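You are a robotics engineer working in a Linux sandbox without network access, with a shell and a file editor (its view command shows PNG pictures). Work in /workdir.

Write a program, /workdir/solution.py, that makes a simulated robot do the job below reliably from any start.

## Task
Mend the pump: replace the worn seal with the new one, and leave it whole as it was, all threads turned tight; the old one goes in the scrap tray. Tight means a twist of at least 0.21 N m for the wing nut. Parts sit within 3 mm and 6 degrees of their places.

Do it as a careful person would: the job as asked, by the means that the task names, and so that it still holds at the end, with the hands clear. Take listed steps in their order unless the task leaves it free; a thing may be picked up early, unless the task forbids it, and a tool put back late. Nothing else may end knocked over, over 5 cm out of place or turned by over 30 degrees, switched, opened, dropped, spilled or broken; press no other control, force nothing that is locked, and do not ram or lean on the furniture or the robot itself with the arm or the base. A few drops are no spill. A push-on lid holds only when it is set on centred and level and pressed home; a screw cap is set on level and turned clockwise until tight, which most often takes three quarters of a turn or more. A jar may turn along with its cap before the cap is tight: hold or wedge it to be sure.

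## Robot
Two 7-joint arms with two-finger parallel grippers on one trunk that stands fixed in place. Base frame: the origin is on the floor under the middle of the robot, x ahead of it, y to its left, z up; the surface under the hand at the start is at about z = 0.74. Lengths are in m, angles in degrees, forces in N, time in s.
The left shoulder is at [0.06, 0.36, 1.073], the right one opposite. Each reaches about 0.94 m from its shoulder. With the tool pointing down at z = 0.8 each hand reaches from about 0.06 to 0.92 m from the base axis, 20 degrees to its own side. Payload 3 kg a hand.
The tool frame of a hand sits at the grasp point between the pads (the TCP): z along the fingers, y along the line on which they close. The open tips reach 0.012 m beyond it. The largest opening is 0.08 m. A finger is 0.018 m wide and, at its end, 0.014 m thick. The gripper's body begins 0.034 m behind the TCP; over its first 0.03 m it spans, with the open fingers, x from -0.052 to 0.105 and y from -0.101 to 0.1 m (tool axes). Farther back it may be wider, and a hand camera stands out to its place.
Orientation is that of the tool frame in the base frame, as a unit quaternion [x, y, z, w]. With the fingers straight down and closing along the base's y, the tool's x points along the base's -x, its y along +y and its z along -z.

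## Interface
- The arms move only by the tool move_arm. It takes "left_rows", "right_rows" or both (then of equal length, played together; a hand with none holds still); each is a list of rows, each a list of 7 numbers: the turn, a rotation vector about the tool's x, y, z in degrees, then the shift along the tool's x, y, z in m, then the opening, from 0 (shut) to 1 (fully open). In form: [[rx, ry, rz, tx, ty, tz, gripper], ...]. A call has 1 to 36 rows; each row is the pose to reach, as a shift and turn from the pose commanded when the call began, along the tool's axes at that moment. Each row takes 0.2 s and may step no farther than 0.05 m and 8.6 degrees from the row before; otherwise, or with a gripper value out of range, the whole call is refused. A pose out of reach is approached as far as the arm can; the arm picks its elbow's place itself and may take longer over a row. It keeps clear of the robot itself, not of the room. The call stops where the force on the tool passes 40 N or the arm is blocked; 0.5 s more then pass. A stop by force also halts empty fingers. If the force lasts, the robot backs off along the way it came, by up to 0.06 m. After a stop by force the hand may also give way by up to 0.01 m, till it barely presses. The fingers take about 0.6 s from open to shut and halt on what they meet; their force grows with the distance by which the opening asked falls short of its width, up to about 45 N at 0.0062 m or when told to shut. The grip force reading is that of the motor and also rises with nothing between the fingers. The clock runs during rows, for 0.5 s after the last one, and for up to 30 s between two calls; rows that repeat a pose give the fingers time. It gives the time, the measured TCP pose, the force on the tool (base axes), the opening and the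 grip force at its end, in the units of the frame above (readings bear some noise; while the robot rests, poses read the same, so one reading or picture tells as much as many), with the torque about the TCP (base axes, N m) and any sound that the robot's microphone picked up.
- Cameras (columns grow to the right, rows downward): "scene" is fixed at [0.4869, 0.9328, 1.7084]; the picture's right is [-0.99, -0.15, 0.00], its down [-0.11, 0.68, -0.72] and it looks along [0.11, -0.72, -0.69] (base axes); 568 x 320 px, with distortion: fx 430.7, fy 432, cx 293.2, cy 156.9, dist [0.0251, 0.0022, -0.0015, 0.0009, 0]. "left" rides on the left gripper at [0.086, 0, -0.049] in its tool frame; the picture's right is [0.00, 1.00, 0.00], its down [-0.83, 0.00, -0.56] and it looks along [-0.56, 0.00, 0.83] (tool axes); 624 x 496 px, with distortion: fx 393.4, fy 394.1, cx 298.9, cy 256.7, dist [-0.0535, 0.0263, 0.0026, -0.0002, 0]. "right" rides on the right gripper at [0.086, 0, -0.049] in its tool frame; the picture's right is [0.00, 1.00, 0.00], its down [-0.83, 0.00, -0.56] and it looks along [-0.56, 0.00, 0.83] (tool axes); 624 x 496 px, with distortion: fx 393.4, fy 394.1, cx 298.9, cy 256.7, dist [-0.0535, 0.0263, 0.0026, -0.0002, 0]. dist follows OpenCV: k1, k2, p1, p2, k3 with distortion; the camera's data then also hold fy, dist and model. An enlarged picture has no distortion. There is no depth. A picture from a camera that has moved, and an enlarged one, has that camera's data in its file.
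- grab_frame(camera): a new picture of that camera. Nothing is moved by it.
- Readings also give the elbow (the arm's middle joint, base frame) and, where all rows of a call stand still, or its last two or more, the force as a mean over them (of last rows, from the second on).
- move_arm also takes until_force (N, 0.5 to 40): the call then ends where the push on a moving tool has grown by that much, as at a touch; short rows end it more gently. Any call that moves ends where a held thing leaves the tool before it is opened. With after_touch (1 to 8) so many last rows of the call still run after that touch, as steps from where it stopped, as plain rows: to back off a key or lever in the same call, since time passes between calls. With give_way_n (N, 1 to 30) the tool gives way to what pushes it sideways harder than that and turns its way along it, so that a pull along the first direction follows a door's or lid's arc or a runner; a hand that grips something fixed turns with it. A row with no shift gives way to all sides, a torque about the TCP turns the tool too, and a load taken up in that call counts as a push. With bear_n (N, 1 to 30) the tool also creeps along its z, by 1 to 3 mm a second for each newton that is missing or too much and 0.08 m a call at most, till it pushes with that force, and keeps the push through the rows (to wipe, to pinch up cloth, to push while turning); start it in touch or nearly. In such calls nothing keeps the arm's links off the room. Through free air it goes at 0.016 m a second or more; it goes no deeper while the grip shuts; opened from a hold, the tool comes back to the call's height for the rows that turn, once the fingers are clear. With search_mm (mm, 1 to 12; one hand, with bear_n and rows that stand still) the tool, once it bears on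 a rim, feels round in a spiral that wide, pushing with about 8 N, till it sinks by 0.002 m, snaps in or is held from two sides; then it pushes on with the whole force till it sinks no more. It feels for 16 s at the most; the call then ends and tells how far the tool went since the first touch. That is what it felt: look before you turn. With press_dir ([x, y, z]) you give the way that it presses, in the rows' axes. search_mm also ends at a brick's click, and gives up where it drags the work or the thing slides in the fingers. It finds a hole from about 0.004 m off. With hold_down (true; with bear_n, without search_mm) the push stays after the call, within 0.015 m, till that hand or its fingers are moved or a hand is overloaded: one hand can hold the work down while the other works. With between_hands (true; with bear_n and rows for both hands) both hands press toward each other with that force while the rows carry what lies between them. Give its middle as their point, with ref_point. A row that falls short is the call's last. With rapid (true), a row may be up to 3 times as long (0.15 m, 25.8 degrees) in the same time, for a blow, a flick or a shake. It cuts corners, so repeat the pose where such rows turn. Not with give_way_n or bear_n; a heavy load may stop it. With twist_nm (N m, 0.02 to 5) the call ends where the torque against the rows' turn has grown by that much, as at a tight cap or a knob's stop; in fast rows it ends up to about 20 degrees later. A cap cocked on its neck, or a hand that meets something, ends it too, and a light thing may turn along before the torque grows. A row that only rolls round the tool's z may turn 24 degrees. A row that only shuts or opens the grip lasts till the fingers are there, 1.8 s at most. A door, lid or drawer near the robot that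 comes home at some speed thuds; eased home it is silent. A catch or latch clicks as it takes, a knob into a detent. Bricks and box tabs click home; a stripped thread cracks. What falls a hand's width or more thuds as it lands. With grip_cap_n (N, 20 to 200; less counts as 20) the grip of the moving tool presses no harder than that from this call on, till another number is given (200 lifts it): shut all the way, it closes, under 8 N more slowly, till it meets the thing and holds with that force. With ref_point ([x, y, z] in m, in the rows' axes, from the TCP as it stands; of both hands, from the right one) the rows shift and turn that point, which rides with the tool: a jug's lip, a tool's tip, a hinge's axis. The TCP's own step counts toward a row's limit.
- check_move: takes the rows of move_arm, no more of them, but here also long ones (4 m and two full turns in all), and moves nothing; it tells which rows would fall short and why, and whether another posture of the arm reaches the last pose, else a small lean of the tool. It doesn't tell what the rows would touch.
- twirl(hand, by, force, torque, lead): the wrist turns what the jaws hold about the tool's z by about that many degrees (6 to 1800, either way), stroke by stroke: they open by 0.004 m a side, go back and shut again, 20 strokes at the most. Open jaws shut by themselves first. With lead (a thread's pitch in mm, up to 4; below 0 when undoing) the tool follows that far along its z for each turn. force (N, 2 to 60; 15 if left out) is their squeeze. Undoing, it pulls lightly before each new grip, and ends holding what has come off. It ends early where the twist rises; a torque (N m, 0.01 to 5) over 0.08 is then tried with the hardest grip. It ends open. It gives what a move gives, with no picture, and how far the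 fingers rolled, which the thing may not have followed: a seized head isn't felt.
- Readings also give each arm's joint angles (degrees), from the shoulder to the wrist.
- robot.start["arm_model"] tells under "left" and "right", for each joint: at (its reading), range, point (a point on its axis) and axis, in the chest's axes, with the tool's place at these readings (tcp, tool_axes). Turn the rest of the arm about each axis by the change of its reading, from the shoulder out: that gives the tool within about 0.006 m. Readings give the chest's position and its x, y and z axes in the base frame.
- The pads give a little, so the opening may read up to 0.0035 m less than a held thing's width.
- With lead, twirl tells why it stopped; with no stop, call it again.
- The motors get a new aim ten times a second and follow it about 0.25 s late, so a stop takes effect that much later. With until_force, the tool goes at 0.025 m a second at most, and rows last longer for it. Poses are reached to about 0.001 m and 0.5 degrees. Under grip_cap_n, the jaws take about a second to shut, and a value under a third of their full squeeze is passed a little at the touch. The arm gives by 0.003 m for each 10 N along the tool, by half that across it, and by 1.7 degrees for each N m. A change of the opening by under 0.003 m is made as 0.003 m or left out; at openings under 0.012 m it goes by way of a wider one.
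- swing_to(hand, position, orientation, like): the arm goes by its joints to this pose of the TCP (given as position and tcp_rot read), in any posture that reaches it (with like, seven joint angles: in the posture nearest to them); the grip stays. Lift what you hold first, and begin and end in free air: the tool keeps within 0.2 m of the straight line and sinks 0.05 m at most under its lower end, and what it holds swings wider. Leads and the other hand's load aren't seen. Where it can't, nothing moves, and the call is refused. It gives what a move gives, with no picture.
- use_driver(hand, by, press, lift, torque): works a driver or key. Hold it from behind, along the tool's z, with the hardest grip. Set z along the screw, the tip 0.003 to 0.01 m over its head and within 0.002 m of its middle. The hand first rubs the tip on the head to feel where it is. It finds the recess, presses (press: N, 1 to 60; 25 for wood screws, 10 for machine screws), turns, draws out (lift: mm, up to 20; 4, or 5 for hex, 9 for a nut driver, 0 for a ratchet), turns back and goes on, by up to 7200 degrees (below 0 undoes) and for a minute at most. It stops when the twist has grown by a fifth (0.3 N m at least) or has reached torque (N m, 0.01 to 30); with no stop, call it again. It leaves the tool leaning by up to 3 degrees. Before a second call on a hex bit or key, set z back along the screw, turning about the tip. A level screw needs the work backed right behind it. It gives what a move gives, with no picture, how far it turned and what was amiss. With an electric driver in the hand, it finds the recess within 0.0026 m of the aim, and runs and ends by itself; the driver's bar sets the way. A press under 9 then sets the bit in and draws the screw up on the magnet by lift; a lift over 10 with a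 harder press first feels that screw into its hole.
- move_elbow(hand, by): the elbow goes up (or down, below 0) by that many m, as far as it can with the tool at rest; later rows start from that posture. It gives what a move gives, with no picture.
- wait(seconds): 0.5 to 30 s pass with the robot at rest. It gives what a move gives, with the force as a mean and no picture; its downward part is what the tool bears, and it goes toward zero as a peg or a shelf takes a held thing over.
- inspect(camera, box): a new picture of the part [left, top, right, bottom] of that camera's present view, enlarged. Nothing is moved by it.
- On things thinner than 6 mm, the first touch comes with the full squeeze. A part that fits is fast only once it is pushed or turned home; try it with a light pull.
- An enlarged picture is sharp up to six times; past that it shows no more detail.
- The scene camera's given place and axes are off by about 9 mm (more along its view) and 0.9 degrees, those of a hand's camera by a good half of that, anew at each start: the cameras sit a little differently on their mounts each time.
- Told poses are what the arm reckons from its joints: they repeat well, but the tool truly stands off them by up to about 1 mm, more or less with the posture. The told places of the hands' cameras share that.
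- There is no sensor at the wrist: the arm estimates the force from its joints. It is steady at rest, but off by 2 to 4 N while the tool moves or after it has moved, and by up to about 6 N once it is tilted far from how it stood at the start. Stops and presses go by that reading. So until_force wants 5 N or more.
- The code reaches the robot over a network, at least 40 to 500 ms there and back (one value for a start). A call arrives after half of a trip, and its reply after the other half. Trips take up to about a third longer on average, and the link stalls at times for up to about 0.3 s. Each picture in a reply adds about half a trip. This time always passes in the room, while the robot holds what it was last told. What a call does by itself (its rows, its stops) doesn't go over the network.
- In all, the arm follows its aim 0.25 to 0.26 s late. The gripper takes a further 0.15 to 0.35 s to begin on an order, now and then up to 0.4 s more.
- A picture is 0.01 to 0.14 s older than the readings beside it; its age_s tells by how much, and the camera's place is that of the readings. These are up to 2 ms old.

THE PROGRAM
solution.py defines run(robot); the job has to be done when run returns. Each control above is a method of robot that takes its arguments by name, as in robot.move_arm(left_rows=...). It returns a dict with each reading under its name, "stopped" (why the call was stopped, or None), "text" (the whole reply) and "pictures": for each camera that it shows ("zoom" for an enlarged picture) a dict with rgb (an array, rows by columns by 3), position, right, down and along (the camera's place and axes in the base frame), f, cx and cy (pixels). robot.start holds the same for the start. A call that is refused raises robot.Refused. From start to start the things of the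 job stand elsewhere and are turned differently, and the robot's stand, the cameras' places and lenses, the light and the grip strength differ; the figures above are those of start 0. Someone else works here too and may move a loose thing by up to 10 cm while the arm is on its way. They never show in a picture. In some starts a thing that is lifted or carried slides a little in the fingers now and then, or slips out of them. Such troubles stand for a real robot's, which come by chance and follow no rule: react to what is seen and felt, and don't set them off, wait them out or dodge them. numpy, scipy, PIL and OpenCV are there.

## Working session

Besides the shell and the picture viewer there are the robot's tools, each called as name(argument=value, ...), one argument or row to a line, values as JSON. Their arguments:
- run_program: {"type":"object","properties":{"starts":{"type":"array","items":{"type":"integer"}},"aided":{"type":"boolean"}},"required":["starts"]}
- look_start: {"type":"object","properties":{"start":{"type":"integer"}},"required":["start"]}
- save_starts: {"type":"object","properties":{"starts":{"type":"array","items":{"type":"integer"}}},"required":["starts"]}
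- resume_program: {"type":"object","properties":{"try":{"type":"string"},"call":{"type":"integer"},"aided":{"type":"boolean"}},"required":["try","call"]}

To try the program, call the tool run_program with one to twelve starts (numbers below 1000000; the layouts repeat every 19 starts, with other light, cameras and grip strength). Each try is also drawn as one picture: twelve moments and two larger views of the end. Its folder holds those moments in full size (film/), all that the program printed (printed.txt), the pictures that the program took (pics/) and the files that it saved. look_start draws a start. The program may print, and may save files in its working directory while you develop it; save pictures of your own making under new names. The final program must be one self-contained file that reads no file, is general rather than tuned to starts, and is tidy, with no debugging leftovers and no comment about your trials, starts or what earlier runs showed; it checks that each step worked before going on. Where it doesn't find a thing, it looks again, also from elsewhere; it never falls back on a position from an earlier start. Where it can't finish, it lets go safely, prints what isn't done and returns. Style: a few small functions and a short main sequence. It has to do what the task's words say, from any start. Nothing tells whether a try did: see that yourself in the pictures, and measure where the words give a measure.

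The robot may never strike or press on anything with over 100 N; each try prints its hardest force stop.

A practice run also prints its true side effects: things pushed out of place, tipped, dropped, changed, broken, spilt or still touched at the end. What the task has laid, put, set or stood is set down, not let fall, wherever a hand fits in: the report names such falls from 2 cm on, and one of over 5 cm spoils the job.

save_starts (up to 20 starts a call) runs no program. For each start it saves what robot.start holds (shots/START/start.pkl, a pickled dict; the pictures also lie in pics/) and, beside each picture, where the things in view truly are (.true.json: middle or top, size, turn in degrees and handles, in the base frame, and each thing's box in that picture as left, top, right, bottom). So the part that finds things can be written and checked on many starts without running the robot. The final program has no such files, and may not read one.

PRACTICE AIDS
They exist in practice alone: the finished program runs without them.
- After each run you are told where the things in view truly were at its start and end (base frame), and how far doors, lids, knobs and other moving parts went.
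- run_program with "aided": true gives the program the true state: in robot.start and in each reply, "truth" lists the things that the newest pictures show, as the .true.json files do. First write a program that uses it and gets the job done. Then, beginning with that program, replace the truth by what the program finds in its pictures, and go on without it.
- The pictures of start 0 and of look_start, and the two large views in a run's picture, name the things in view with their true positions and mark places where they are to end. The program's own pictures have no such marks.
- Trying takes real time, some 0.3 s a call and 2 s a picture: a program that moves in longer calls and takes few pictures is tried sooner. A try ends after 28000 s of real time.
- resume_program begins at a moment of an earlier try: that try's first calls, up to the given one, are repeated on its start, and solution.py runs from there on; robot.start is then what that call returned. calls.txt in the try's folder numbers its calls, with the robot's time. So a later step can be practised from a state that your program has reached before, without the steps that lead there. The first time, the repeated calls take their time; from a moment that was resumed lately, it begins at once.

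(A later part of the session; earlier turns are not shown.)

View /tmp/m.png

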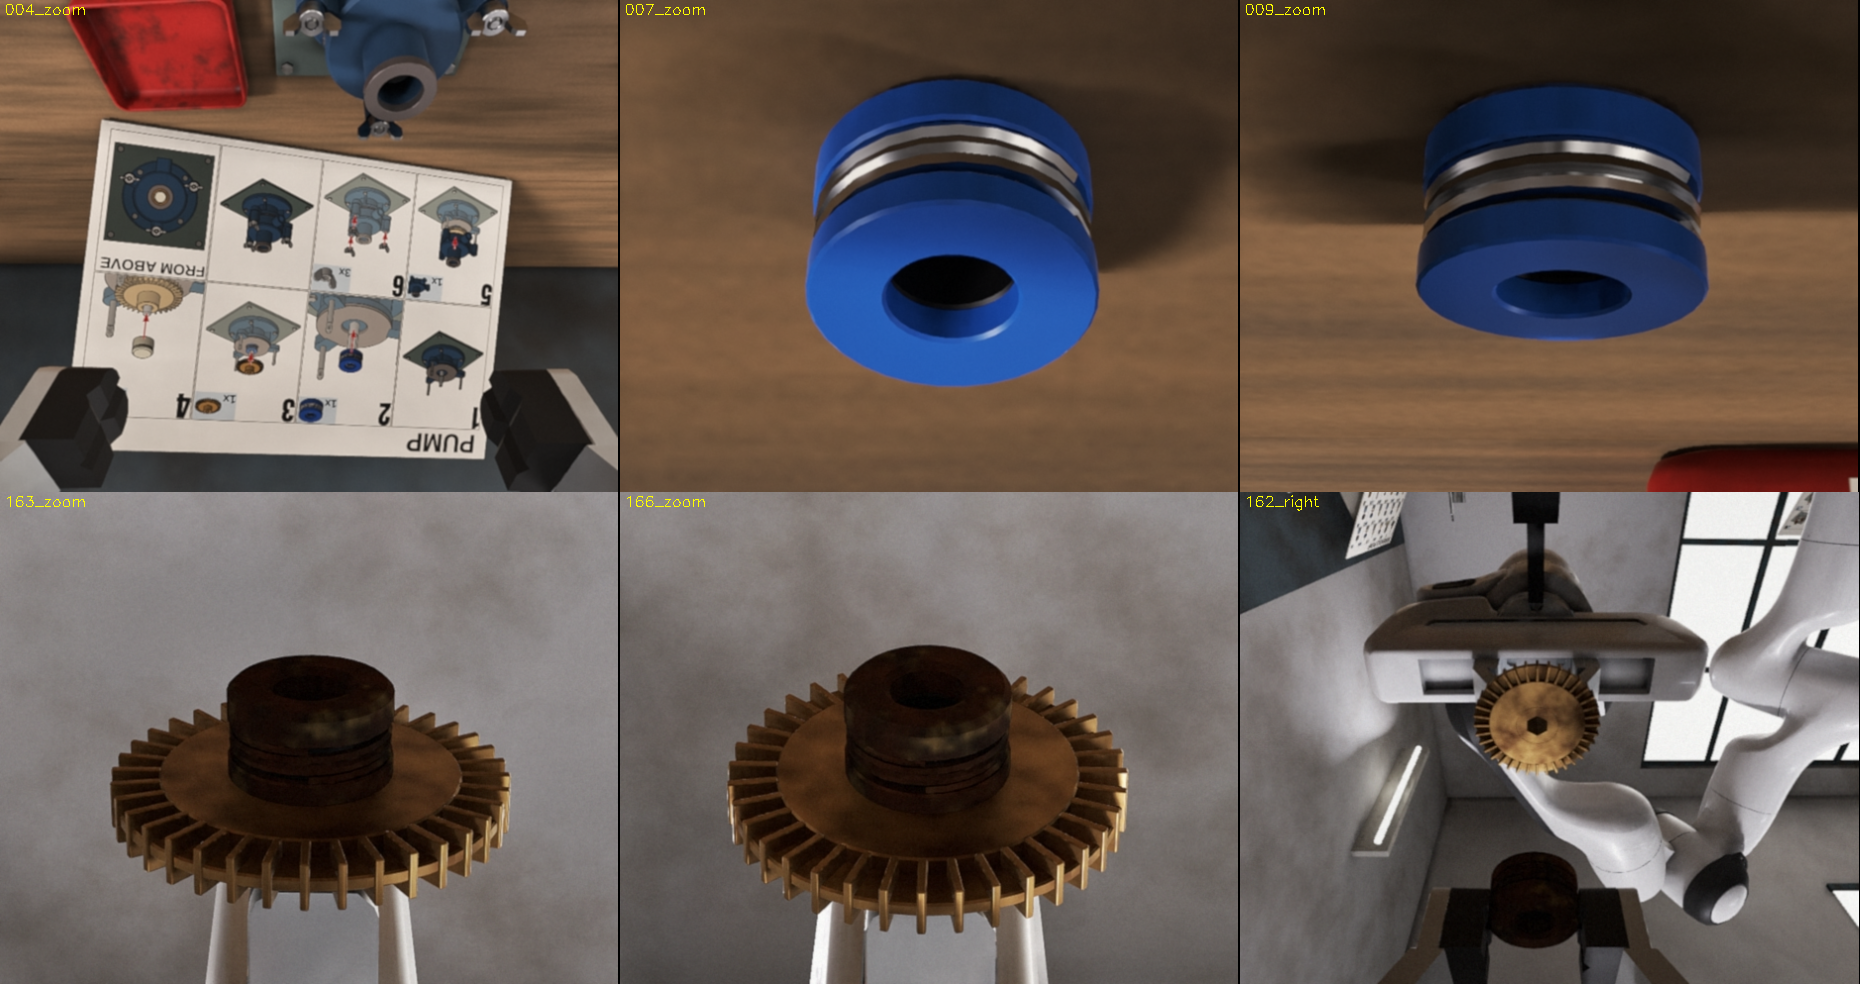

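```bash
cd /workdir/dev; ls -la; wc -l p*.py; cat p1_vision.py
```

```text
total 164
drwxr-xr-x 2 agent agent  4096 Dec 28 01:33 .
drwxr-xr-x 7 agent agent  4096 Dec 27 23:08 ..
-rw-r--r-- 1 agent agent  1954 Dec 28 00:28 ba.py
-rwxr-xr-x 1 agent agent   241 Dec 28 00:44 build.sh
-rw-r--r-- 1 agent agent   767 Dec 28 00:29 d1.py
-rw-r--r-- 1 agent agent  2410 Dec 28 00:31 d2.py
-rw-r--r-- 1 agent agent  5345 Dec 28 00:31 dims.py
-rw-r--r-- 1 agent agent  1761 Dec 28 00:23 e1.py
-rw-r--r-- 1 agent agent  5367 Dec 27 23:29 lib.py
-rw-r--r-- 1 agent agent   613 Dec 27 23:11 mont.py
-rw-r--r-- 1 agent agent  1094 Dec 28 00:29 mounts.pkl
-rw-r--r-- 1 agent agent 15865 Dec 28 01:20 p1_vision.py
-rw-r--r-- 1 agent agent  6688 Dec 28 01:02 p2_arm.py
-rw-r--r-- 1 agent agent  9006 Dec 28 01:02 p3_bench.py
-rw-r--r-- 1 agent agent 12767 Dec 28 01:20 p4_job.py
-rw-r--r-- 1 agent agent  3537 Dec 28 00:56 p9_log.py
-rw-r--r-- 1 agent agent  1480 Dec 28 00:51 replay.py
-rwxr-xr-x 1 agent agent   198 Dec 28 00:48 resume.sh
-rw-r--r-- 1 agent agent  1956 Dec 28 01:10 spots.py
-rw-r--r-- 1 agent agent  2102 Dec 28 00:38 t1.py
-rw-r--r-- 1 agent agent  1048 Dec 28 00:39 t2.py
-rw-r--r-- 1 agent agent   928 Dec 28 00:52 t3.py
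-rw-r--r-- 1 agent agent   784 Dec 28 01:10 t4.py
-rw-r--r-- 1 agent agent   532 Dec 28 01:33 t5.py
-rw-r--r-- 1 agent agent  6012 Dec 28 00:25 vis0.py
-rw-r--r-- 1 agent agent  1273 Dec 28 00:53 x1.py
-rw-r--r-- 1 agent agent  1946 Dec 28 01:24 x2.py
-rw-r--r-- 1 agent agent   571 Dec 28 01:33 x3.py
  323 p1_vision.py
  139 p2_arm.py
  170 p3_bench.py
  313 p4_job.py
   62 p9_log.py
 1007 total
"""Replace the worn seal of a small pump.

Every thing on the bench is a set of convex solids. Their edges are fitted to the pictures of the
hand cameras, and the same solids tell where a hand has room. The hand cameras are calibrated on
the pump. Shapes are given in mm, everything else in m and degrees.
"""
from dataclasses import dataclass, replace
from itertools import product

import cv2
import numpy as np
from scipy.optimize import least_squares
from scipy.spatial import ConvexHull
from scipy.spatial.transform import Rotation

HOVER = 0.05    # from this far back a hand looks at what it is about to take
PITCH = 0.001   # of the studs' thread
THREAD = 0.0065  # how far a wing nut rises before it is free
SEEN = 0.42     # the agreement of outline and picture from which a thing counts as seen


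class Trouble(Exception):
    """A step did not work."""


class Dropped(Trouble):
    """A thing has left the fingers."""


# Geometry

def frame(place=(0, 0, 0), turn=(0, 0, 0)):
    """A 4x4 pose from a place and a rotation vector."""
    pose = np.eye(4)
    pose[:3, :3] = Rotation.from_rotvec(turn, degrees=True).as_matrix()
    pose[:3, 3] = place
    return pose


def upright(x=0.0, y=0.0, z=0.0, yaw=0.0):
    return frame((x, y, z), (0, 0, yaw))


def carry(pose, points):
    return np.asarray(points) @ pose[:3, :3].T + pose[:3, 3]


def between(a, b):
    """Pose b in the frame of pose a."""
    return np.linalg.inv(a) @ b


def turn_of(pose):
    return Rotation.from_matrix(pose[:3, :3]).as_rotvec(degrees=True)


def yaw_of(pose):
    return np.degrees(np.arctan2(pose[1, 0], pose[0, 0]))


def grid(span, step):
    """Level shifts that cover a square."""
    ticks = np.arange(-round(span / step), round(span / step) + 1) * step
    return np.stack(np.meshgrid(ticks, ticks, 0.0), axis=-1).reshape(-1, 3)


def ring(radius, z, x=0.0, y=0.0, sides=32):
    angle = np.arange(sides) * 2 * np.pi / sides
    return np.c_[x + radius * np.cos(angle), y + radius * np.sin(angle), np.full(sides, z)]


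def lathe(*profile, **where):
    return np.vstack([ring(radius, z, **where) for radius, z in profile])


def box(xs, ys, zs):
    return np.array(list(product(xs, ys, zs)), float)


class Shape:
    """Convex solids and the rims of holes in them, with points along their edges. Ragged solids have none."""

    def __init__(self, solids, rims=(), spacing=1.0, ragged=()):
        hulls = [ConvexHull(np.asarray(solid) / 1000) for solid in (*solids, *ragged)]
        self.faces = [np.unique(hull.equations.round(7), axis=0) for hull in hulls]
        corners = np.vstack([hull.points for hull in hulls])
        self.middle = (corners.min(axis=0) + corners.max(axis=0)) / 2
        self.radius = np.linalg.norm(corners - self.middle, axis=1).max()
        self.corners = corners
        edges = [edge for hull in hulls[:len(solids)] for edge in self.hull_edges(hull)]
        for rim in rims:
            edges += [(a, b, (0, 0, 1), (0, 0, 1), True) for a, b in zip(rim / 1000, np.roll(rim, 1, 0) / 1000)]
        rows = []
        for a, b, left, right, sharp in edges:
            length = np.linalg.norm(b - a)
            count = max(1, round(length * 1000 / spacing))
            rows += [[*(a + (b - a) * (k + 0.5) / count), *(b - a) / length, *left, *right, sharp]
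                     for k in range(count)]
        self.edges = np.array(rows)
        self.skin = np.vstack([self.edges[::len(rows) // 600 + 1, :3], *(solid / 1000 for solid in ragged)])

    @staticmethod
    def hull_edges(hull):
        for i, neighbours in enumerate(hull.neighbors):
            for k, j in enumerate(neighbours):
                left, right = hull.equations[i, :3], hull.equations[j, :3]
                if i < j and left @ right < 0.9999:
                    a, b = hull.points[np.delete(hull.simplices[i], k)]
                    yield a, b, left, right, left @ right < 0.85

    def distance(self, points):
        """How far points lie outside the solids, at least."""
        return np.min([(points @ faces[:, :3].T + faces[:, 3]).max(axis=-1) for faces in self.faces], axis=0)

    def hides(self, points, eye):
        hidden = np.zeros(len(points), bool)
        for faces in self.faces:
            start = points @ faces[:, :3].T + faces[:, 3] + 0.0001
            change = (eye - points) @ faces[:, :3].T + 1e-12
            cross = -start / change
            hidden |= np.where(change < 0, cross, 0).max(axis=1) < np.where(change > 0, cross, 1).min(axis=1)
        return hidden

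    def outline(self, eye):
        """The edge points that show from a place, and the directions of their edges."""
        points, along, left, right, sharp = np.split(self.edges, [3, 6, 9, 12], axis=1)
        left, right = ((eye - points) * left).sum(axis=1) > 0, ((eye - points) * right).sum(axis=1) > 0
        shown = (left != right) | (left & (sharp[:, 0] > 0))
        shown[shown] = ~self.hides(points[shown], eye)
        return points[shown], along[shown]


# The things

STUDS = [(51 * np.cos(angle), 51 * np.sin(angle)) for angle in np.radians([115, -115, 0])]
JIG = ([box((-71.5, 71.5), (-71.5, 71.5), (0, 5.5)), lathe((54, 5.5), (54, 14)), lathe((37.6, 41), (37.6, 52)),
        lathe((4.5, 49), (4.5, 81), sides=12), lathe((3.5, 81), (3.5, 91), sides=12)]
       + [lathe((8.6, 42), (8.6, 52), x=x, y=y, sides=20) for x, y in STUDS]
       + [lathe((2.8, 52), (2.8, 88), x=x, y=y, sides=10) for x, y in STUDS])
CASING = ([lathe((37.8, 0), (37.8, 24.5), (36.3, 26)), lathe((17, 26), (17, 56)), lathe((18.5, 56), (18.5, 62)),
           lathe((10.7, -30), (10.7, -57.7), sides=20)[:, ::-1] + (0, 0, 12)]
          + [lathe((8.3, 0), (8.3, 26.3), x=x, y=y, sides=20) for x, y in STUDS])
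WING = np.array([(x, y, z) for x, z in [(5, 1), (12, 6), (14.8, 11), (13.2, 17), (9.1, 17), (5, 10)]
                 for y in (-1.4, 1.4)])
WHOLE_PUMP = Shape(JIG + [solid + (0, 0, 52) for solid in CASING]
                   + [lathe((6.6, 78), (6.6, 87), x=x, y=y, sides=16) for x, y in STUDS], [ring(11.8, 114)], 2.5)
BLUE, RED, PALE, ANY = (-1, 0, 1), (1, -1, 0), (-2.5, 0, 2.5), (0, 0, 0)


@dataclass(eq=False)
class Thing:
    name: str
    shape: Shape
    tint: tuple = ANY       # weights of log red, green and blue that set it off from the bench
    patch: tuple = ()       # points of it that have this tint
    symmetry: float = 0     # the least turn that leaves it as it was; 0 where it is round
    grip: float = 0.0       # height of the TCP over its foot
    width: float = 0.0      # finger gap when it is held
    seat: np.ndarray = None  # its pose in the pump's frame
    play: float = 0.011     # the fingers open this much wider to take it
    pose: np.ndarray = None

    @property
    def opening(self):
        return self.width + self.play


def make_things():
    seal = Shape([lathe((12, 0), (12, 14))], [ring(5.3, 14)])
    nut = Shape([lathe((6.6, 0), (6.6, 9), sides=24), WING, WING * (-1, 1, 1)], [ring(3.3, 9, sides=24)], 0.6)
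    walls = [box((-50, 50), (42, 45), (0, 22)), box((52, 55), (-40, 40), (0, 22))]
    things = [
        Thing('pump', Shape(JIG, [ring(12, 52)], 2.5), BLUE, ring(28, 78, sides=8), 360),
        Thing('leaflet', Shape([np.vstack([box((0, 193), (-210, 210), (0,)), box((141,), (-210, 210), (265,))])],
                               spacing=8), PALE, box((70,), (-120, -40, 40, 120), (130,)), 120),
        Thing('tray', Shape(walls + [wall * (-1, -1, 1) for wall in walls], spacing=3), RED,
              ring(25, 12, sides=6), 180),
        Thing('casing', Shape(CASING, [ring(11.8, 62)] + [ring(3.5, 26.3, x, y, 12) for x, y in STUDS], 2),
              BLUE, ring(28, 26, sides=8), 360, 0.050, 0.034, upright(z=0.052)),
        Thing('retainer', Shape([lathe((9, 0), (9, 11.9), (7.6, 13))]), PALE, ring(4, 13, sides=4),
              0, 0.0145, 0.0172, upright(z=0.082)),
        Thing('impeller', Shape([lathe((22, 3), (22, 6)), lathe((9.5, 6), (9.5, 17.5))], [ring(5.35, 18, sides=6)],
                                ragged=[lathe((29, 0), (29, 5.3))]),
              symmetry=60, grip=0.0215, width=0.018, seat=upright(z=0.063)),
        Thing('worn seal', seal, grip=0.0155, width=0.023, seat=upright(z=0.049)),
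        Thing('new seal', seal, BLUE, ring(9, 14, sides=6), 0, 0.0155, 0.0225, upright(z=0.049))]
    things += [Thing(f'wing nut {n + 1}', nut, symmetry=180, grip=0.014, width=0.011, play=0.0055,
                     seat=upright(x / 1000, y / 1000, 0.078)) for n, (x, y) in enumerate(STUDS)]
    return {thing.name: thing for thing in things}


# Seeing

class View:
    """An enlarged picture, with the correction of its camera's place and the things that block it."""

    def __init__(self, picture, mount=np.eye(4), blockers=()):
        self.told = frame(picture['position'], Rotation.from_matrix(
            np.c_[picture['right'], picture['down'], picture['along']]).as_rotvec(degrees=True))
        self.mount, self.blockers = mount, [replace(thing) for thing in blockers]
        self.f, self.centre = picture['f'], np.array([picture['cx'], picture['cy']])
        self.log = np.log(np.asarray(picture['rgb'], np.float32) + 12)

    def eye(self, pose):
        return between(pose, self.told @ self.mount)[:3, 3]

    def project(self, points, pose=np.eye(4)):
        seen = carry(between(self.told @ self.mount, pose), points)
        return self.centre + self.f * seen[..., :2] / np.maximum(seen[..., 2:], 0.01)

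    def scale(self, shape, pose):
        """Pixels to a metre at a thing."""
        return self.f / max(0.03, carry(between(self.told @ self.mount, pose), shape.middle)[2])

    def shows(self, points, pose=np.eye(4)):
        pixels = self.project(points, pose)
        shown = np.all((pixels > 3) & (pixels < np.array(self.log.shape[1::-1]) - 4), axis=-1)
        for other in self.blockers:
            shown[shown] = ~other.shape.hides(carry(between(other.pose, pose), points[shown]), self.eye(other.pose))
        return shown

    def outline(self, shape, pose):
        """A shape's edge points with their pixels and the normals of the edges there."""
        points, along = shape.outline(self.eye(pose))
        pixels = self.project(points, pose)
        step = self.project(points + 1e-4 * along, pose) - pixels
        return points, pixels, step[:, ::-1] * (1, -1) / (np.linalg.norm(step, axis=1, keepdims=True) + 1e-9)

    def directions(self, blur):
        """For each pixel the doubled angle of its edge, as a vector that is short where there is none."""
        image = cv2.GaussianBlur(self.log, (0, 0), max(1.0, blur))
        dy, dx = (slope * max(1.0, blur) for slope in np.gradient(image, axis=(0, 1)))
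        field = np.dstack([(dx * dx - dy * dy).sum(axis=2), (2 * dx * dy).sum(axis=2)])
        return field / ((dx * dx + dy * dy).sum(axis=2, keepdims=True) + 0.003)

    def match(self, shape, pose, reach):
        """Pair a shape's edge points with edges of the picture within reach."""
        points, pixels, normals = self.outline(shape, pose)
        shown = self.shows(points, pose)
        points, pixels, normals = points[shown], pixels[shown], normals[shown]
        reach = max(2.0, reach * self.scale(shape, pose))
        blur, offsets = max(0.8, reach / 8), np.linspace(-reach, reach, 33)
        image = cv2.GaussianBlur(self.log, (0, 0), blur)
        ahead, behind = (sample(image, pixels[:, None] + (offsets[:, None] + shift) * normals[:, None])
                         for shift in (blur, -blur))
        contrast = np.linalg.norm(ahead - behind, axis=2)
        inner = contrast[:, 1:-1]
        strength = ((inner >= contrast[:, :-2]) & (inner > contrast[:, 2:])) * inner / (inner + 0.15)
        each, best = np.arange(len(points)), (strength * np.exp(-1.5 * (offsets[1:-1] / reach) ** 2)).argmax(axis=1)
        before, at, after = (contrast[each, best + k] for k in range(3))
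        fine = np.clip(0.5 * (before - after) / np.minimum(before - 2 * at + after, -1e-6), -1, 1)
        return points, pixels + (offsets[best + 1] + fine * reach / 16)[:, None] * normals, normals, strength[each, best]

    def agreement(self, shape, pose):
        """How well the picture's edges run along those of a shape: 0 by chance, 1 at best."""
        points, pixels, normals = self.outline(shape, pose)
        shown = self.shows(points, pose)
        field = self.directions(0.00015 * self.scale(shape, pose))
        return (sample(field, pixels[shown]) * doubled(normals[shown])).sum() / max(shown.sum(), len(shown) / 4, 1)


def sample(image, pixels):
    flat = np.asarray(pixels, np.float32).reshape(-1, 1, 2)
    parts = [cv2.remap(image, flat[k:k + 30000], None, cv2.INTER_LINEAR, borderMode=cv2.BORDER_REPLICATE)
             for k in range(0, len(flat), 30000)]
    return np.concatenate(parts or [image[:0, :1]]).reshape(*np.shape(pixels)[:-1], image.shape[2])


def doubled(normals):
    return np.c_[normals[:, 0] ** 2 - normals[:, 1] ** 2, 2 * normals[:, 0] * normals[:, 1]]


def search(view, thing, span, wood=None):
    """The pose on a thing's level, within span of where it is thought to be, that suits a picture best."""
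    step = min(thing.shape.radius / 14, span / 8)
    shifts = grid(span, step)
    if wood is not None and len(thing.patch):
        colours = sample(view.log, view.project(carry(thing.pose, thing.patch / 1000) + shifts[:, None]))
        shifts = shifts[np.median((colours - wood) @ thing.tint, axis=1) > 0.45]
    if span > thing.shape.radius:
        shifts = shifts[view.shows(carry(thing.pose, thing.shape.middle) + shifts)]
    field = view.directions(0.6 * step * view.scale(thing.shape, thing.pose))
    field = np.pad(field[1:-1, 1:-1], ((1, 1), (1, 1), (0, 0)))
    tiles = np.round(shifts / 0.1) @ (1, 1000, 0)
    best = (0.0, thing.pose)
    for tile, turn in product(np.unique(tiles), np.arange(-thing.symmetry / 2, thing.symmetry / 2 + 1, 5)):
        pose, some = thing.pose @ upright(yaw=turn), shifts[tiles == tile]
        points, _, normals = view.outline(thing.shape, frame(some.mean(axis=0)) @ pose)
        stride = len(points) // max(70, 150000 // len(shifts)) + 1
        pixels = view.project(carry(pose, points[::stride]) + some[:, None])
        scores = (sample(field, pixels) * doubled(normals[::stride])).sum(axis=2).mean(axis=1)
        if scores.max() > best[0]:
            best = (scores.max(), frame(some[scores.argmax()]) @ pose)
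    return best


def adjust(views, shape, matches, pose, reach, free, calibrate):
    """Move a pose along its free axes, and the camera on its mount if asked, till matched edges meet."""
    mount, sizes = views[0].mount, [view.scale(shape, pose) * reach / 4 for view in views]

    def apply(steps):
        change = np.zeros(6)
        change[list(free)] = steps[:len(free)]
        for view in views if calibrate else ():
            view.mount = mount @ frame(steps[-6:-3] / 1000, steps[-3:])
        return pose @ frame(change[:3] / 1000, change[3:])

    def misfit(steps):
        moved = apply(steps)
        errors = np.concatenate([((view.project(points, moved) - targets) * normals).sum(axis=1) / size
                                 for view, size, (points, targets, normals, _) in zip(views, sizes, matches)])
        weights = np.concatenate([match[3] for match in matches])
        return np.r_[weights * np.sign(errors) * np.sqrt(np.log1p(errors ** 2)), 0.02 * steps]

    return apply(least_squares(misfit, np.zeros(len(free) + 6 * calibrate), max_nfev=15, diff_step=1e-4).x)


def fit(views, shape, pose, reach, free=(0, 1, 5), calibrate=False):
    """Draw a pose onto the edges in the pictures, from a first reach down to a quarter of it."""
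    for share in (1, 0.7, 0.5, 0.35, 0.25):
        matches = [view.match(shape, pose, reach * share) for view in views]
        pose = adjust(views, shape, matches, pose, reach * share, free, calibrate)
    return pose
```

```bash
cd /workdir/dev; cat p2_arm.py p3_bench.py
```

```text
# Moving. An aim is x, y, z of the TCP, the tool's lean about x and y, and its yaw.

DOWN = frame(turn=(0, 180, 0))
TIP = 0.0125
PALM = Shape([np.vstack([box((-22, 22), (-100, 100), (-34,)), box((-33, 33), (-102, 102), (-50, -100))]),
              box((-52, -25), (-18, 18), (-34, -80)), box((68, 105), (-18, 18), (-34, -75)),
              box((30, 70), (-6, 6), (-55, -90)), lathe((55, -100), (65, -260), sides=8)], spacing=8)
FINGER = Shape([np.vstack([box((-9, 9), (0, 14), (12,)), box((-10, 10), (0, 20.5), (-12,))]),
                np.vstack([box((-10, 10), (7, 20.5), (-12,)), box((-11, 11), (12, 26.5), (-34,))])], spacing=3)


def tool_pose(aim):
    return frame(aim[:3], (aim[3], aim[4], 0)) @ upright(yaw=aim[5]) @ DOWN


def aim_of(pose, near):
    """The aim for a tool pose, with the yaw that is nearest to a given one."""
    axis = np.cross((0, 0, -1), pose[:3, 2])
    lean = axis / (np.linalg.norm(axis) + 1e-12) * np.degrees(np.arccos(np.clip(-pose[2, 2], -1, 1)))
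    yaw = yaw_of(frame(turn=-lean) @ pose @ DOWN)
    return np.array([*pose[:3, 3], *lean[:2], near + (yaw - near + 180) % 360 - 180])


def shifted(aim, x=0.0, y=0.0, z=0.0, yaw=0.0):
    return np.asarray(aim) + (x, y, z, 0, 0, yaw)


def backed(aim, distance):
    return shifted(aim, *(-distance * tool_pose(aim)[:3, 2]))


def line(start, end, step=0.04, turn=7.0):
    """Evenly spaced aims after start, up to end."""
    change = end - start
    count = max(np.linalg.norm(change[:3]) / step, (np.linalg.norm(change[3:5]) + abs(change[5])) / turn, 1)
    return list(np.linspace(start, end, int(np.ceil(count - 1e-6)) + 1)[1:])


class Arm:
    def __init__(self, robot, side):
        self.robot, self.side, self.reply = robot, side, robot.start
        self.sign = 1 if side == 'left' else -1
        self.aim, self.opening = aim_of(self.pose(), 0), 0.08
        self.home = np.array([0.36, 0.42 * self.sign, 1.08, 0, 0, 0])
        self.shoulder = robot.start['chest position'] + np.array(robot.start['arm_model'][side]['point'][1])
        self.lens, self.mount = View(robot.start['pictures'][side]), np.eye(4)
        self.lens.told = between(self.pose(), self.lens.told)
        self.load, self.hold = None, None

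    def read(self, what):
        return np.array(self.reply[f'{self.side}_{what}'], float)

    def pose(self):
        return frame(self.read('position'), Rotation.from_quat(self.read('tcp_rot')).as_rotvec(degrees=True))

    def aim_for(self, pose):
        return aim_of(pose, -60 * self.sign)

    def reaches(self, aim, spare=0.01):
        """Whether the wrist can turn so far, and the upper arm and forearm span the way to it."""
        axis = tool_pose(aim)[:3, 2]
        way = aim[:3] - 0.207 * axis - self.shoulder
        span = np.hypot(way @ axis, np.linalg.norm(np.cross(way, axis)) - 0.088)
        return 0.28 < span < 0.719 - spare and -200 <= aim[5] * self.sign <= 80

    def pieces(self, aim, opening):
        tool = tool_pose(aim)
        pieces = [Thing('palm', PALM, pose=tool)]
        if self.load:
            pieces.append(replace(self.load, pose=tool @ self.hold))
        return pieces + [Thing('finger', FINGER, pose=tool @ upright(yaw=turn) @ upright(y=opening / 2))
                         for turn in (0, 180)]

    def play(self, steps, **guards):
        """Go through pairs of aim and opening. Tells whether the arm got to the end of them."""
        for first in range(0, len(steps), 36):
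            start, rows, turn = tool_pose(self.aim), [], np.zeros(3)
            for self.aim, self.opening in steps[first:first + 36]:
                change = between(start, tool_pose(self.aim))
                before, turn = turn, turn_of(change)
                if np.linalg.norm(turn - before) > 180:
                    turn -= 360 * turn / np.linalg.norm(turn)
                rows.append([float(value) for value in (*turn, *change[:3, 3], min(1, self.opening / 0.08))])
            self.reply = self.robot.move_arm(**{f'{self.side}_rows': rows}, **guards)
            if self.reply['stopped']:
                self.aim = aim_of(self.pose(), -60 * self.sign)
            self.check_load()
            if self.reply['stopped']:
                return False
        return True

    def check_load(self):
        if self.load and self.opening == 0 and self.read('finger_gap') < self.load.width / 2:
            thing, self.load = self.load, None
            thing.pose = self.pose() @ self.hold
            raise Dropped(f'the {thing.name} left the fingers')

    def move(self, *aims, opening=None, step=0.04, turn=7.0, **guards):
        opening = self.opening if opening is None else opening
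        aims = [self.aim, *map(np.array, aims)]
        path = [aim for start, end in zip(aims, aims[1:]) for aim in line(start, end, step, turn)]
        return self.play([(aim, opening) for aim in path + aims[-1:]], **guards)

    def settle(self, aim):
        """Go to an aim in free air, and be rid of the small drift that stops leave in the commanded pose."""
        self.move(aim)
        turn = Rotation.from_matrix(tool_pose(aim)[:3, :3]).as_quat()
        self.reply = self.robot.swing_to(hand=self.side, position=self.aim[:3].tolist(), orientation=turn.tolist(),
                                         like=self.read('joint angles').tolist())
        self.check_load()

    def lower(self, aim, force=8, step=0.003):
        return self.move(aim, step=step, until_force=force)

    def grip(self, opening):
        self.play([(self.aim, opening)] * 2)
        return float(self.read('finger_gap'))

    def holds(self):
        return self.load is not None and abs(self.read('finger_gap') - self.load.width) < 0.004

    def look(self, point=None, radius=None, blockers=()):
        """An enlarged picture of a ball around a point, or of all that the camera sees."""
        size = np.array(self.lens.log.shape[1::-1])
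        middle = half = size / 2
        if point is not None:
            point = carry(np.linalg.inv(self.pose()), point)
            self.lens.mount = self.mount
            distance = np.linalg.norm(point - self.lens.eye(np.eye(4)))
            half = half * np.clip(1.15 * self.lens.f * radius / distance / half[1], 1 / 6, 1)
            middle = np.clip(self.lens.project(point), half, size - half)
        corners = [int(value) for value in (*(middle - half), *(middle + half))]
        picture = self.robot.inspect(camera=self.side, box=corners)['pictures']['zoom']
        fingers = self.pieces(aim_of(self.pose(), 0), self.read('finger_gap'))[-2:]
        view = View(picture, self.mount, [*blockers, *fingers])
        view.told[:3, 3] = (self.pose() @ self.lens.told)[:3, 3]
        return view


# Finding, picking up and setting down

class Bench:
    """The two arms, and what is known of the things on the bench."""

    def __init__(self, robot):
        self.left, self.right = Arm(robot, 'left'), Arm(robot, 'right')
        self.things = make_things()
        self.pump = self.things['pump']
        self.height, self.wood, self.views = 0.74, None, []

    def others(self, *but):
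        but = (*but, self.left.load, self.right.load)
        return [thing for thing in self.things.values() if thing.pose is not None and thing not in but]

    def seat(self, part):
        return self.pump.pose @ part.seat

    def room(self, arm, aim, opening, *but):
        """The least distance from a hand and its load to the things on the bench."""
        least = 0.05
        for a, b in product(arm.pieces(aim, opening), self.others(*but)):
            apart = np.linalg.norm(carry(a.pose, a.shape.middle) - carry(b.pose, b.shape.middle))
            if apart - a.shape.radius - b.shape.radius < least:
                least = min(least, *(d.shape.distance(carry(between(d.pose, c.pose), c.shape.skin)).min()
                                     for c, d in ((a, b), (b, a))))
        return least

    def travel(self, arm, aim, opening=None, alone=True):
        """Rise as far as the things on the way ask for, cross over and come down to an aim."""
        other = self.right if arm is self.left else self.left
        if alone and not other.load and np.abs(other.aim - other.home).max() > 0.01:
            self.travel(other, other.home, alone=False)
        start, gap = arm.aim, max(arm.read('finger_gap'), opening or 0)
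        lowest = self.height + 0.075 + (arm.load.grip if arm.load else TIP)
        for z in max(start[2], aim[2], lowest) + np.arange(0, 0.25, 0.01):
            over = [shifted(end, z=z - end[2]) for end in (start, aim)]
            if all(self.room(arm, place, gap) > 0.01 for place in line(*over, 0.015, 10)):
                break
        if not arm.move(*over, aim, opening=opening):
            raise Trouble(f'the {arm.side} arm was stopped on its way: {arm.reply["stopped"]}')

    def spot(self, view, thing, span):
        """Look for a thing near where it is thought to be, and note its pose. Gives the agreement."""
        _, pose = search(view, thing, span, self.wood)
        pose = fit([view], thing.shape, pose, thing.shape.radius / 12, (0, 1, 5) if thing.symmetry else (0, 1))
        return view.agreement(thing.shape, pose), pose

    def sight(self, arm, thing, span=0.008):
        """Whether a thing shows near where it is thought to be. If so, its pose is brought up to date."""
        view = arm.look(carry(thing.pose, thing.shape.middle), thing.shape.radius + span, self.others(thing))
        agreement, pose = self.spot(view, thing, span)
        if agreement > SEEN:
            thing.pose = pose
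        return agreement > SEEN

    def hunt(self, thing, span=0.13):
        """Look for a thing from several sides, first near where it was last and then farther off."""
        arm = self.right if self.left.load else self.left
        thing.pose = upright(*thing.pose[:2, 3], self.height, yaw_of(thing.pose))
        for span, yaw in product((span, 0.3), arm.sign * np.array([0, -90, 75, -180])):
            aim = np.array([*carry(upright(*thing.pose[:3, 3], yaw), (-0.07, 0, 0.25)), 0, 0, yaw])
            while not arm.reaches(aim) or self.room(arm, aim, 0.08) < 0.02:
                aim[:3] += 0.1 * (arm.home[:3] - aim[:3])
            self.travel(arm, aim, None if arm.load else 0.08)
            if self.sight(arm, thing, span):
                return
        raise Trouble(f'the {thing.name} is nowhere to be seen')

    def free_places(self, thing):
        """Poses on bare bench with room for a hand all round, the handiest first."""
        places = self.pump.pose[:3, 3] + grid(0.3, 0.02)
        places = places[np.argsort(np.linalg.norm(places - places.mean(axis=0) - (-0.12, 0.1, 0), axis=1))]
        for other in self.others(thing):
            tall = max(other.shape.corners[:, 2].max(), thing.shape.corners[:, 2].max()) > 0.04
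            apart = other.shape.distance(carry(np.linalg.inv(other.pose), places + (0, 0, 0.003)))
            places = places[apart > (0.085 if tall else 0.035) + thing.shape.radius]
        for place in places:
            around = place + ring(thing.shape.radius + 0.02, 0)
            tints = [sample(view.log, view.project(around)) - self.wood for view in self.views if view.shows(around).all()]
            if any(np.quantile(np.ptp(tint, axis=1), 0.9) < 0.3 for tint in tints):
                yield upright(*place, yaw_of(thing.pose))

    def best(self, choices, thing, opening):
        """Of triples of cost, arm and aim, the cheapest that is in reach and leaves the hand room."""
        best = (np.inf, None, None)
        for cost, arm, aim in sorted(choices, key=lambda choice: choice[0]):
            if cost < best[0] and arm.reaches(aim) and arm.reaches(backed(aim, HOVER)):
                room = min(self.room(arm, backed(aim, back), opening, thing) for back in (0, HOVER / 2, HOVER))
                cost += 8 * max(0, 12 - 1000 * room)
                if room > 0.002 and cost < best[0]:
                    best = (cost, arm, aim)
        return best[1:]

    def grasp(self, thing, arms):
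        """An arm and an aim at which it sees a thing and can take it, upright if possible."""
        choices = []
        turns = (0, 180) if thing.symmetry == 180 else np.r_[-200:81:10]
        for (rank, arm), turn, lean in product(enumerate(arms), turns, (0, 10, -10, 20, -20, 30, -30)):
            height = thing.grip + 0.004 * abs(np.sin(np.radians(lean)))
            aim = arm.aim_for(thing.pose @ upright(z=height, yaw=turn) @ frame(turn=(0, lean, 0)) @ DOWN)
            eye = carry(tool_pose(backed(aim, HOVER)), arm.lens.eye(np.eye(4)))
            top = carry(thing.pose, thing.shape.middle * (1, 1, 2) + ring(0.006, 0, sides=4))
            if not any(other.shape.hides(*np.split(carry(np.linalg.inv(other.pose), [*top, eye]), [4])).any()
                       for other in self.others(thing)):
                choices.append((150 * rank + (50 + abs(lean) if lean else 0) + abs(aim[5] + 20 * arm.sign) / 10, arm, aim))
        arm, aim = self.best(choices, thing, thing.opening)
        if arm is None:
            raise Trouble(f'no hand can get at the {thing.name}')
        return arm, aim

    def take(self, arm, thing, aim):
        """Look at a thing from just above an aim, and shut the fingers on it."""
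        grasp = between(thing.pose, tool_pose(aim))
        self.travel(arm, backed(aim, HOVER), thing.opening)
        if not self.sight(arm, thing):
            raise Trouble(f'the {thing.name} is not where it was')
        aim = aim_of(thing.pose @ grasp, aim[5])
        arm.settle(backed(aim, 0.022))
        if not arm.lower(aim) or abs(arm.grip(0) - thing.width) > 0.002 or not self.sight(arm, thing, 0.004):
            self.let_go(arm, thing)
            raise Trouble(f'the fingers missed the {thing.name}')
        arm.load, arm.hold = thing, between(arm.pose(), thing.pose)

    def let_go(self, arm, thing):
        arm.load = None
        arm.grip(thing.opening)
        arm.move(backed(arm.aim, HOVER))

    def pick(self, thing, *arms):
        """Take a thing from the bench, wherever it has got to. Gives the arm that holds it."""
        for tries_left in reversed(range(5)):
            try:
                arm, aim = self.grasp(thing, arms)
                self.take(arm, thing, aim)
                arm.move(backed(arm.aim, 0.03))
                return arm
            except Trouble as trouble:
                if not tries_left:
                    raise
                print(trouble)
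                self.hunt(thing)

    def approach(self, arm, places, alone=True):
        """Bring a load over the first of some places that the hand can get to. Gives the aim there."""
        for place in places:
            aims = [arm.aim_for(place @ upright(yaw=turn) @ np.linalg.inv(arm.hold)) for turn in range(0, 360, 15)]
            _, aim = self.best([(abs(aim[5] + 20 * arm.sign) / 10, arm, aim) for aim in aims], None, arm.load.opening)
            if aim is not None:
                self.travel(arm, backed(aim, HOVER), alone=alone)
                return aim
        raise Trouble(f'there is no place for the {arm.load.name}')

    def set_down(self, arm, aim):
        thing = arm.load
        arm.move(backed(aim, 0.012))
        arm.lower(shifted(aim, z=-0.0005), 6 + 8 * (thing.name == 'casing'), 0.002)
        thing.pose = arm.pose() @ arm.hold
        thing.pose = upright(*thing.pose[:2, 3], (tool_pose(aim) @ arm.hold)[2, 3], yaw_of(thing.pose))
        self.let_go(arm, thing)

    def park(self, arm):
        thing = arm.load
        try:
            self.set_down(arm, self.approach(arm, self.free_places(thing)))
        except Dropped as trouble:
            print(trouble)
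            self.hunt(thing)
```

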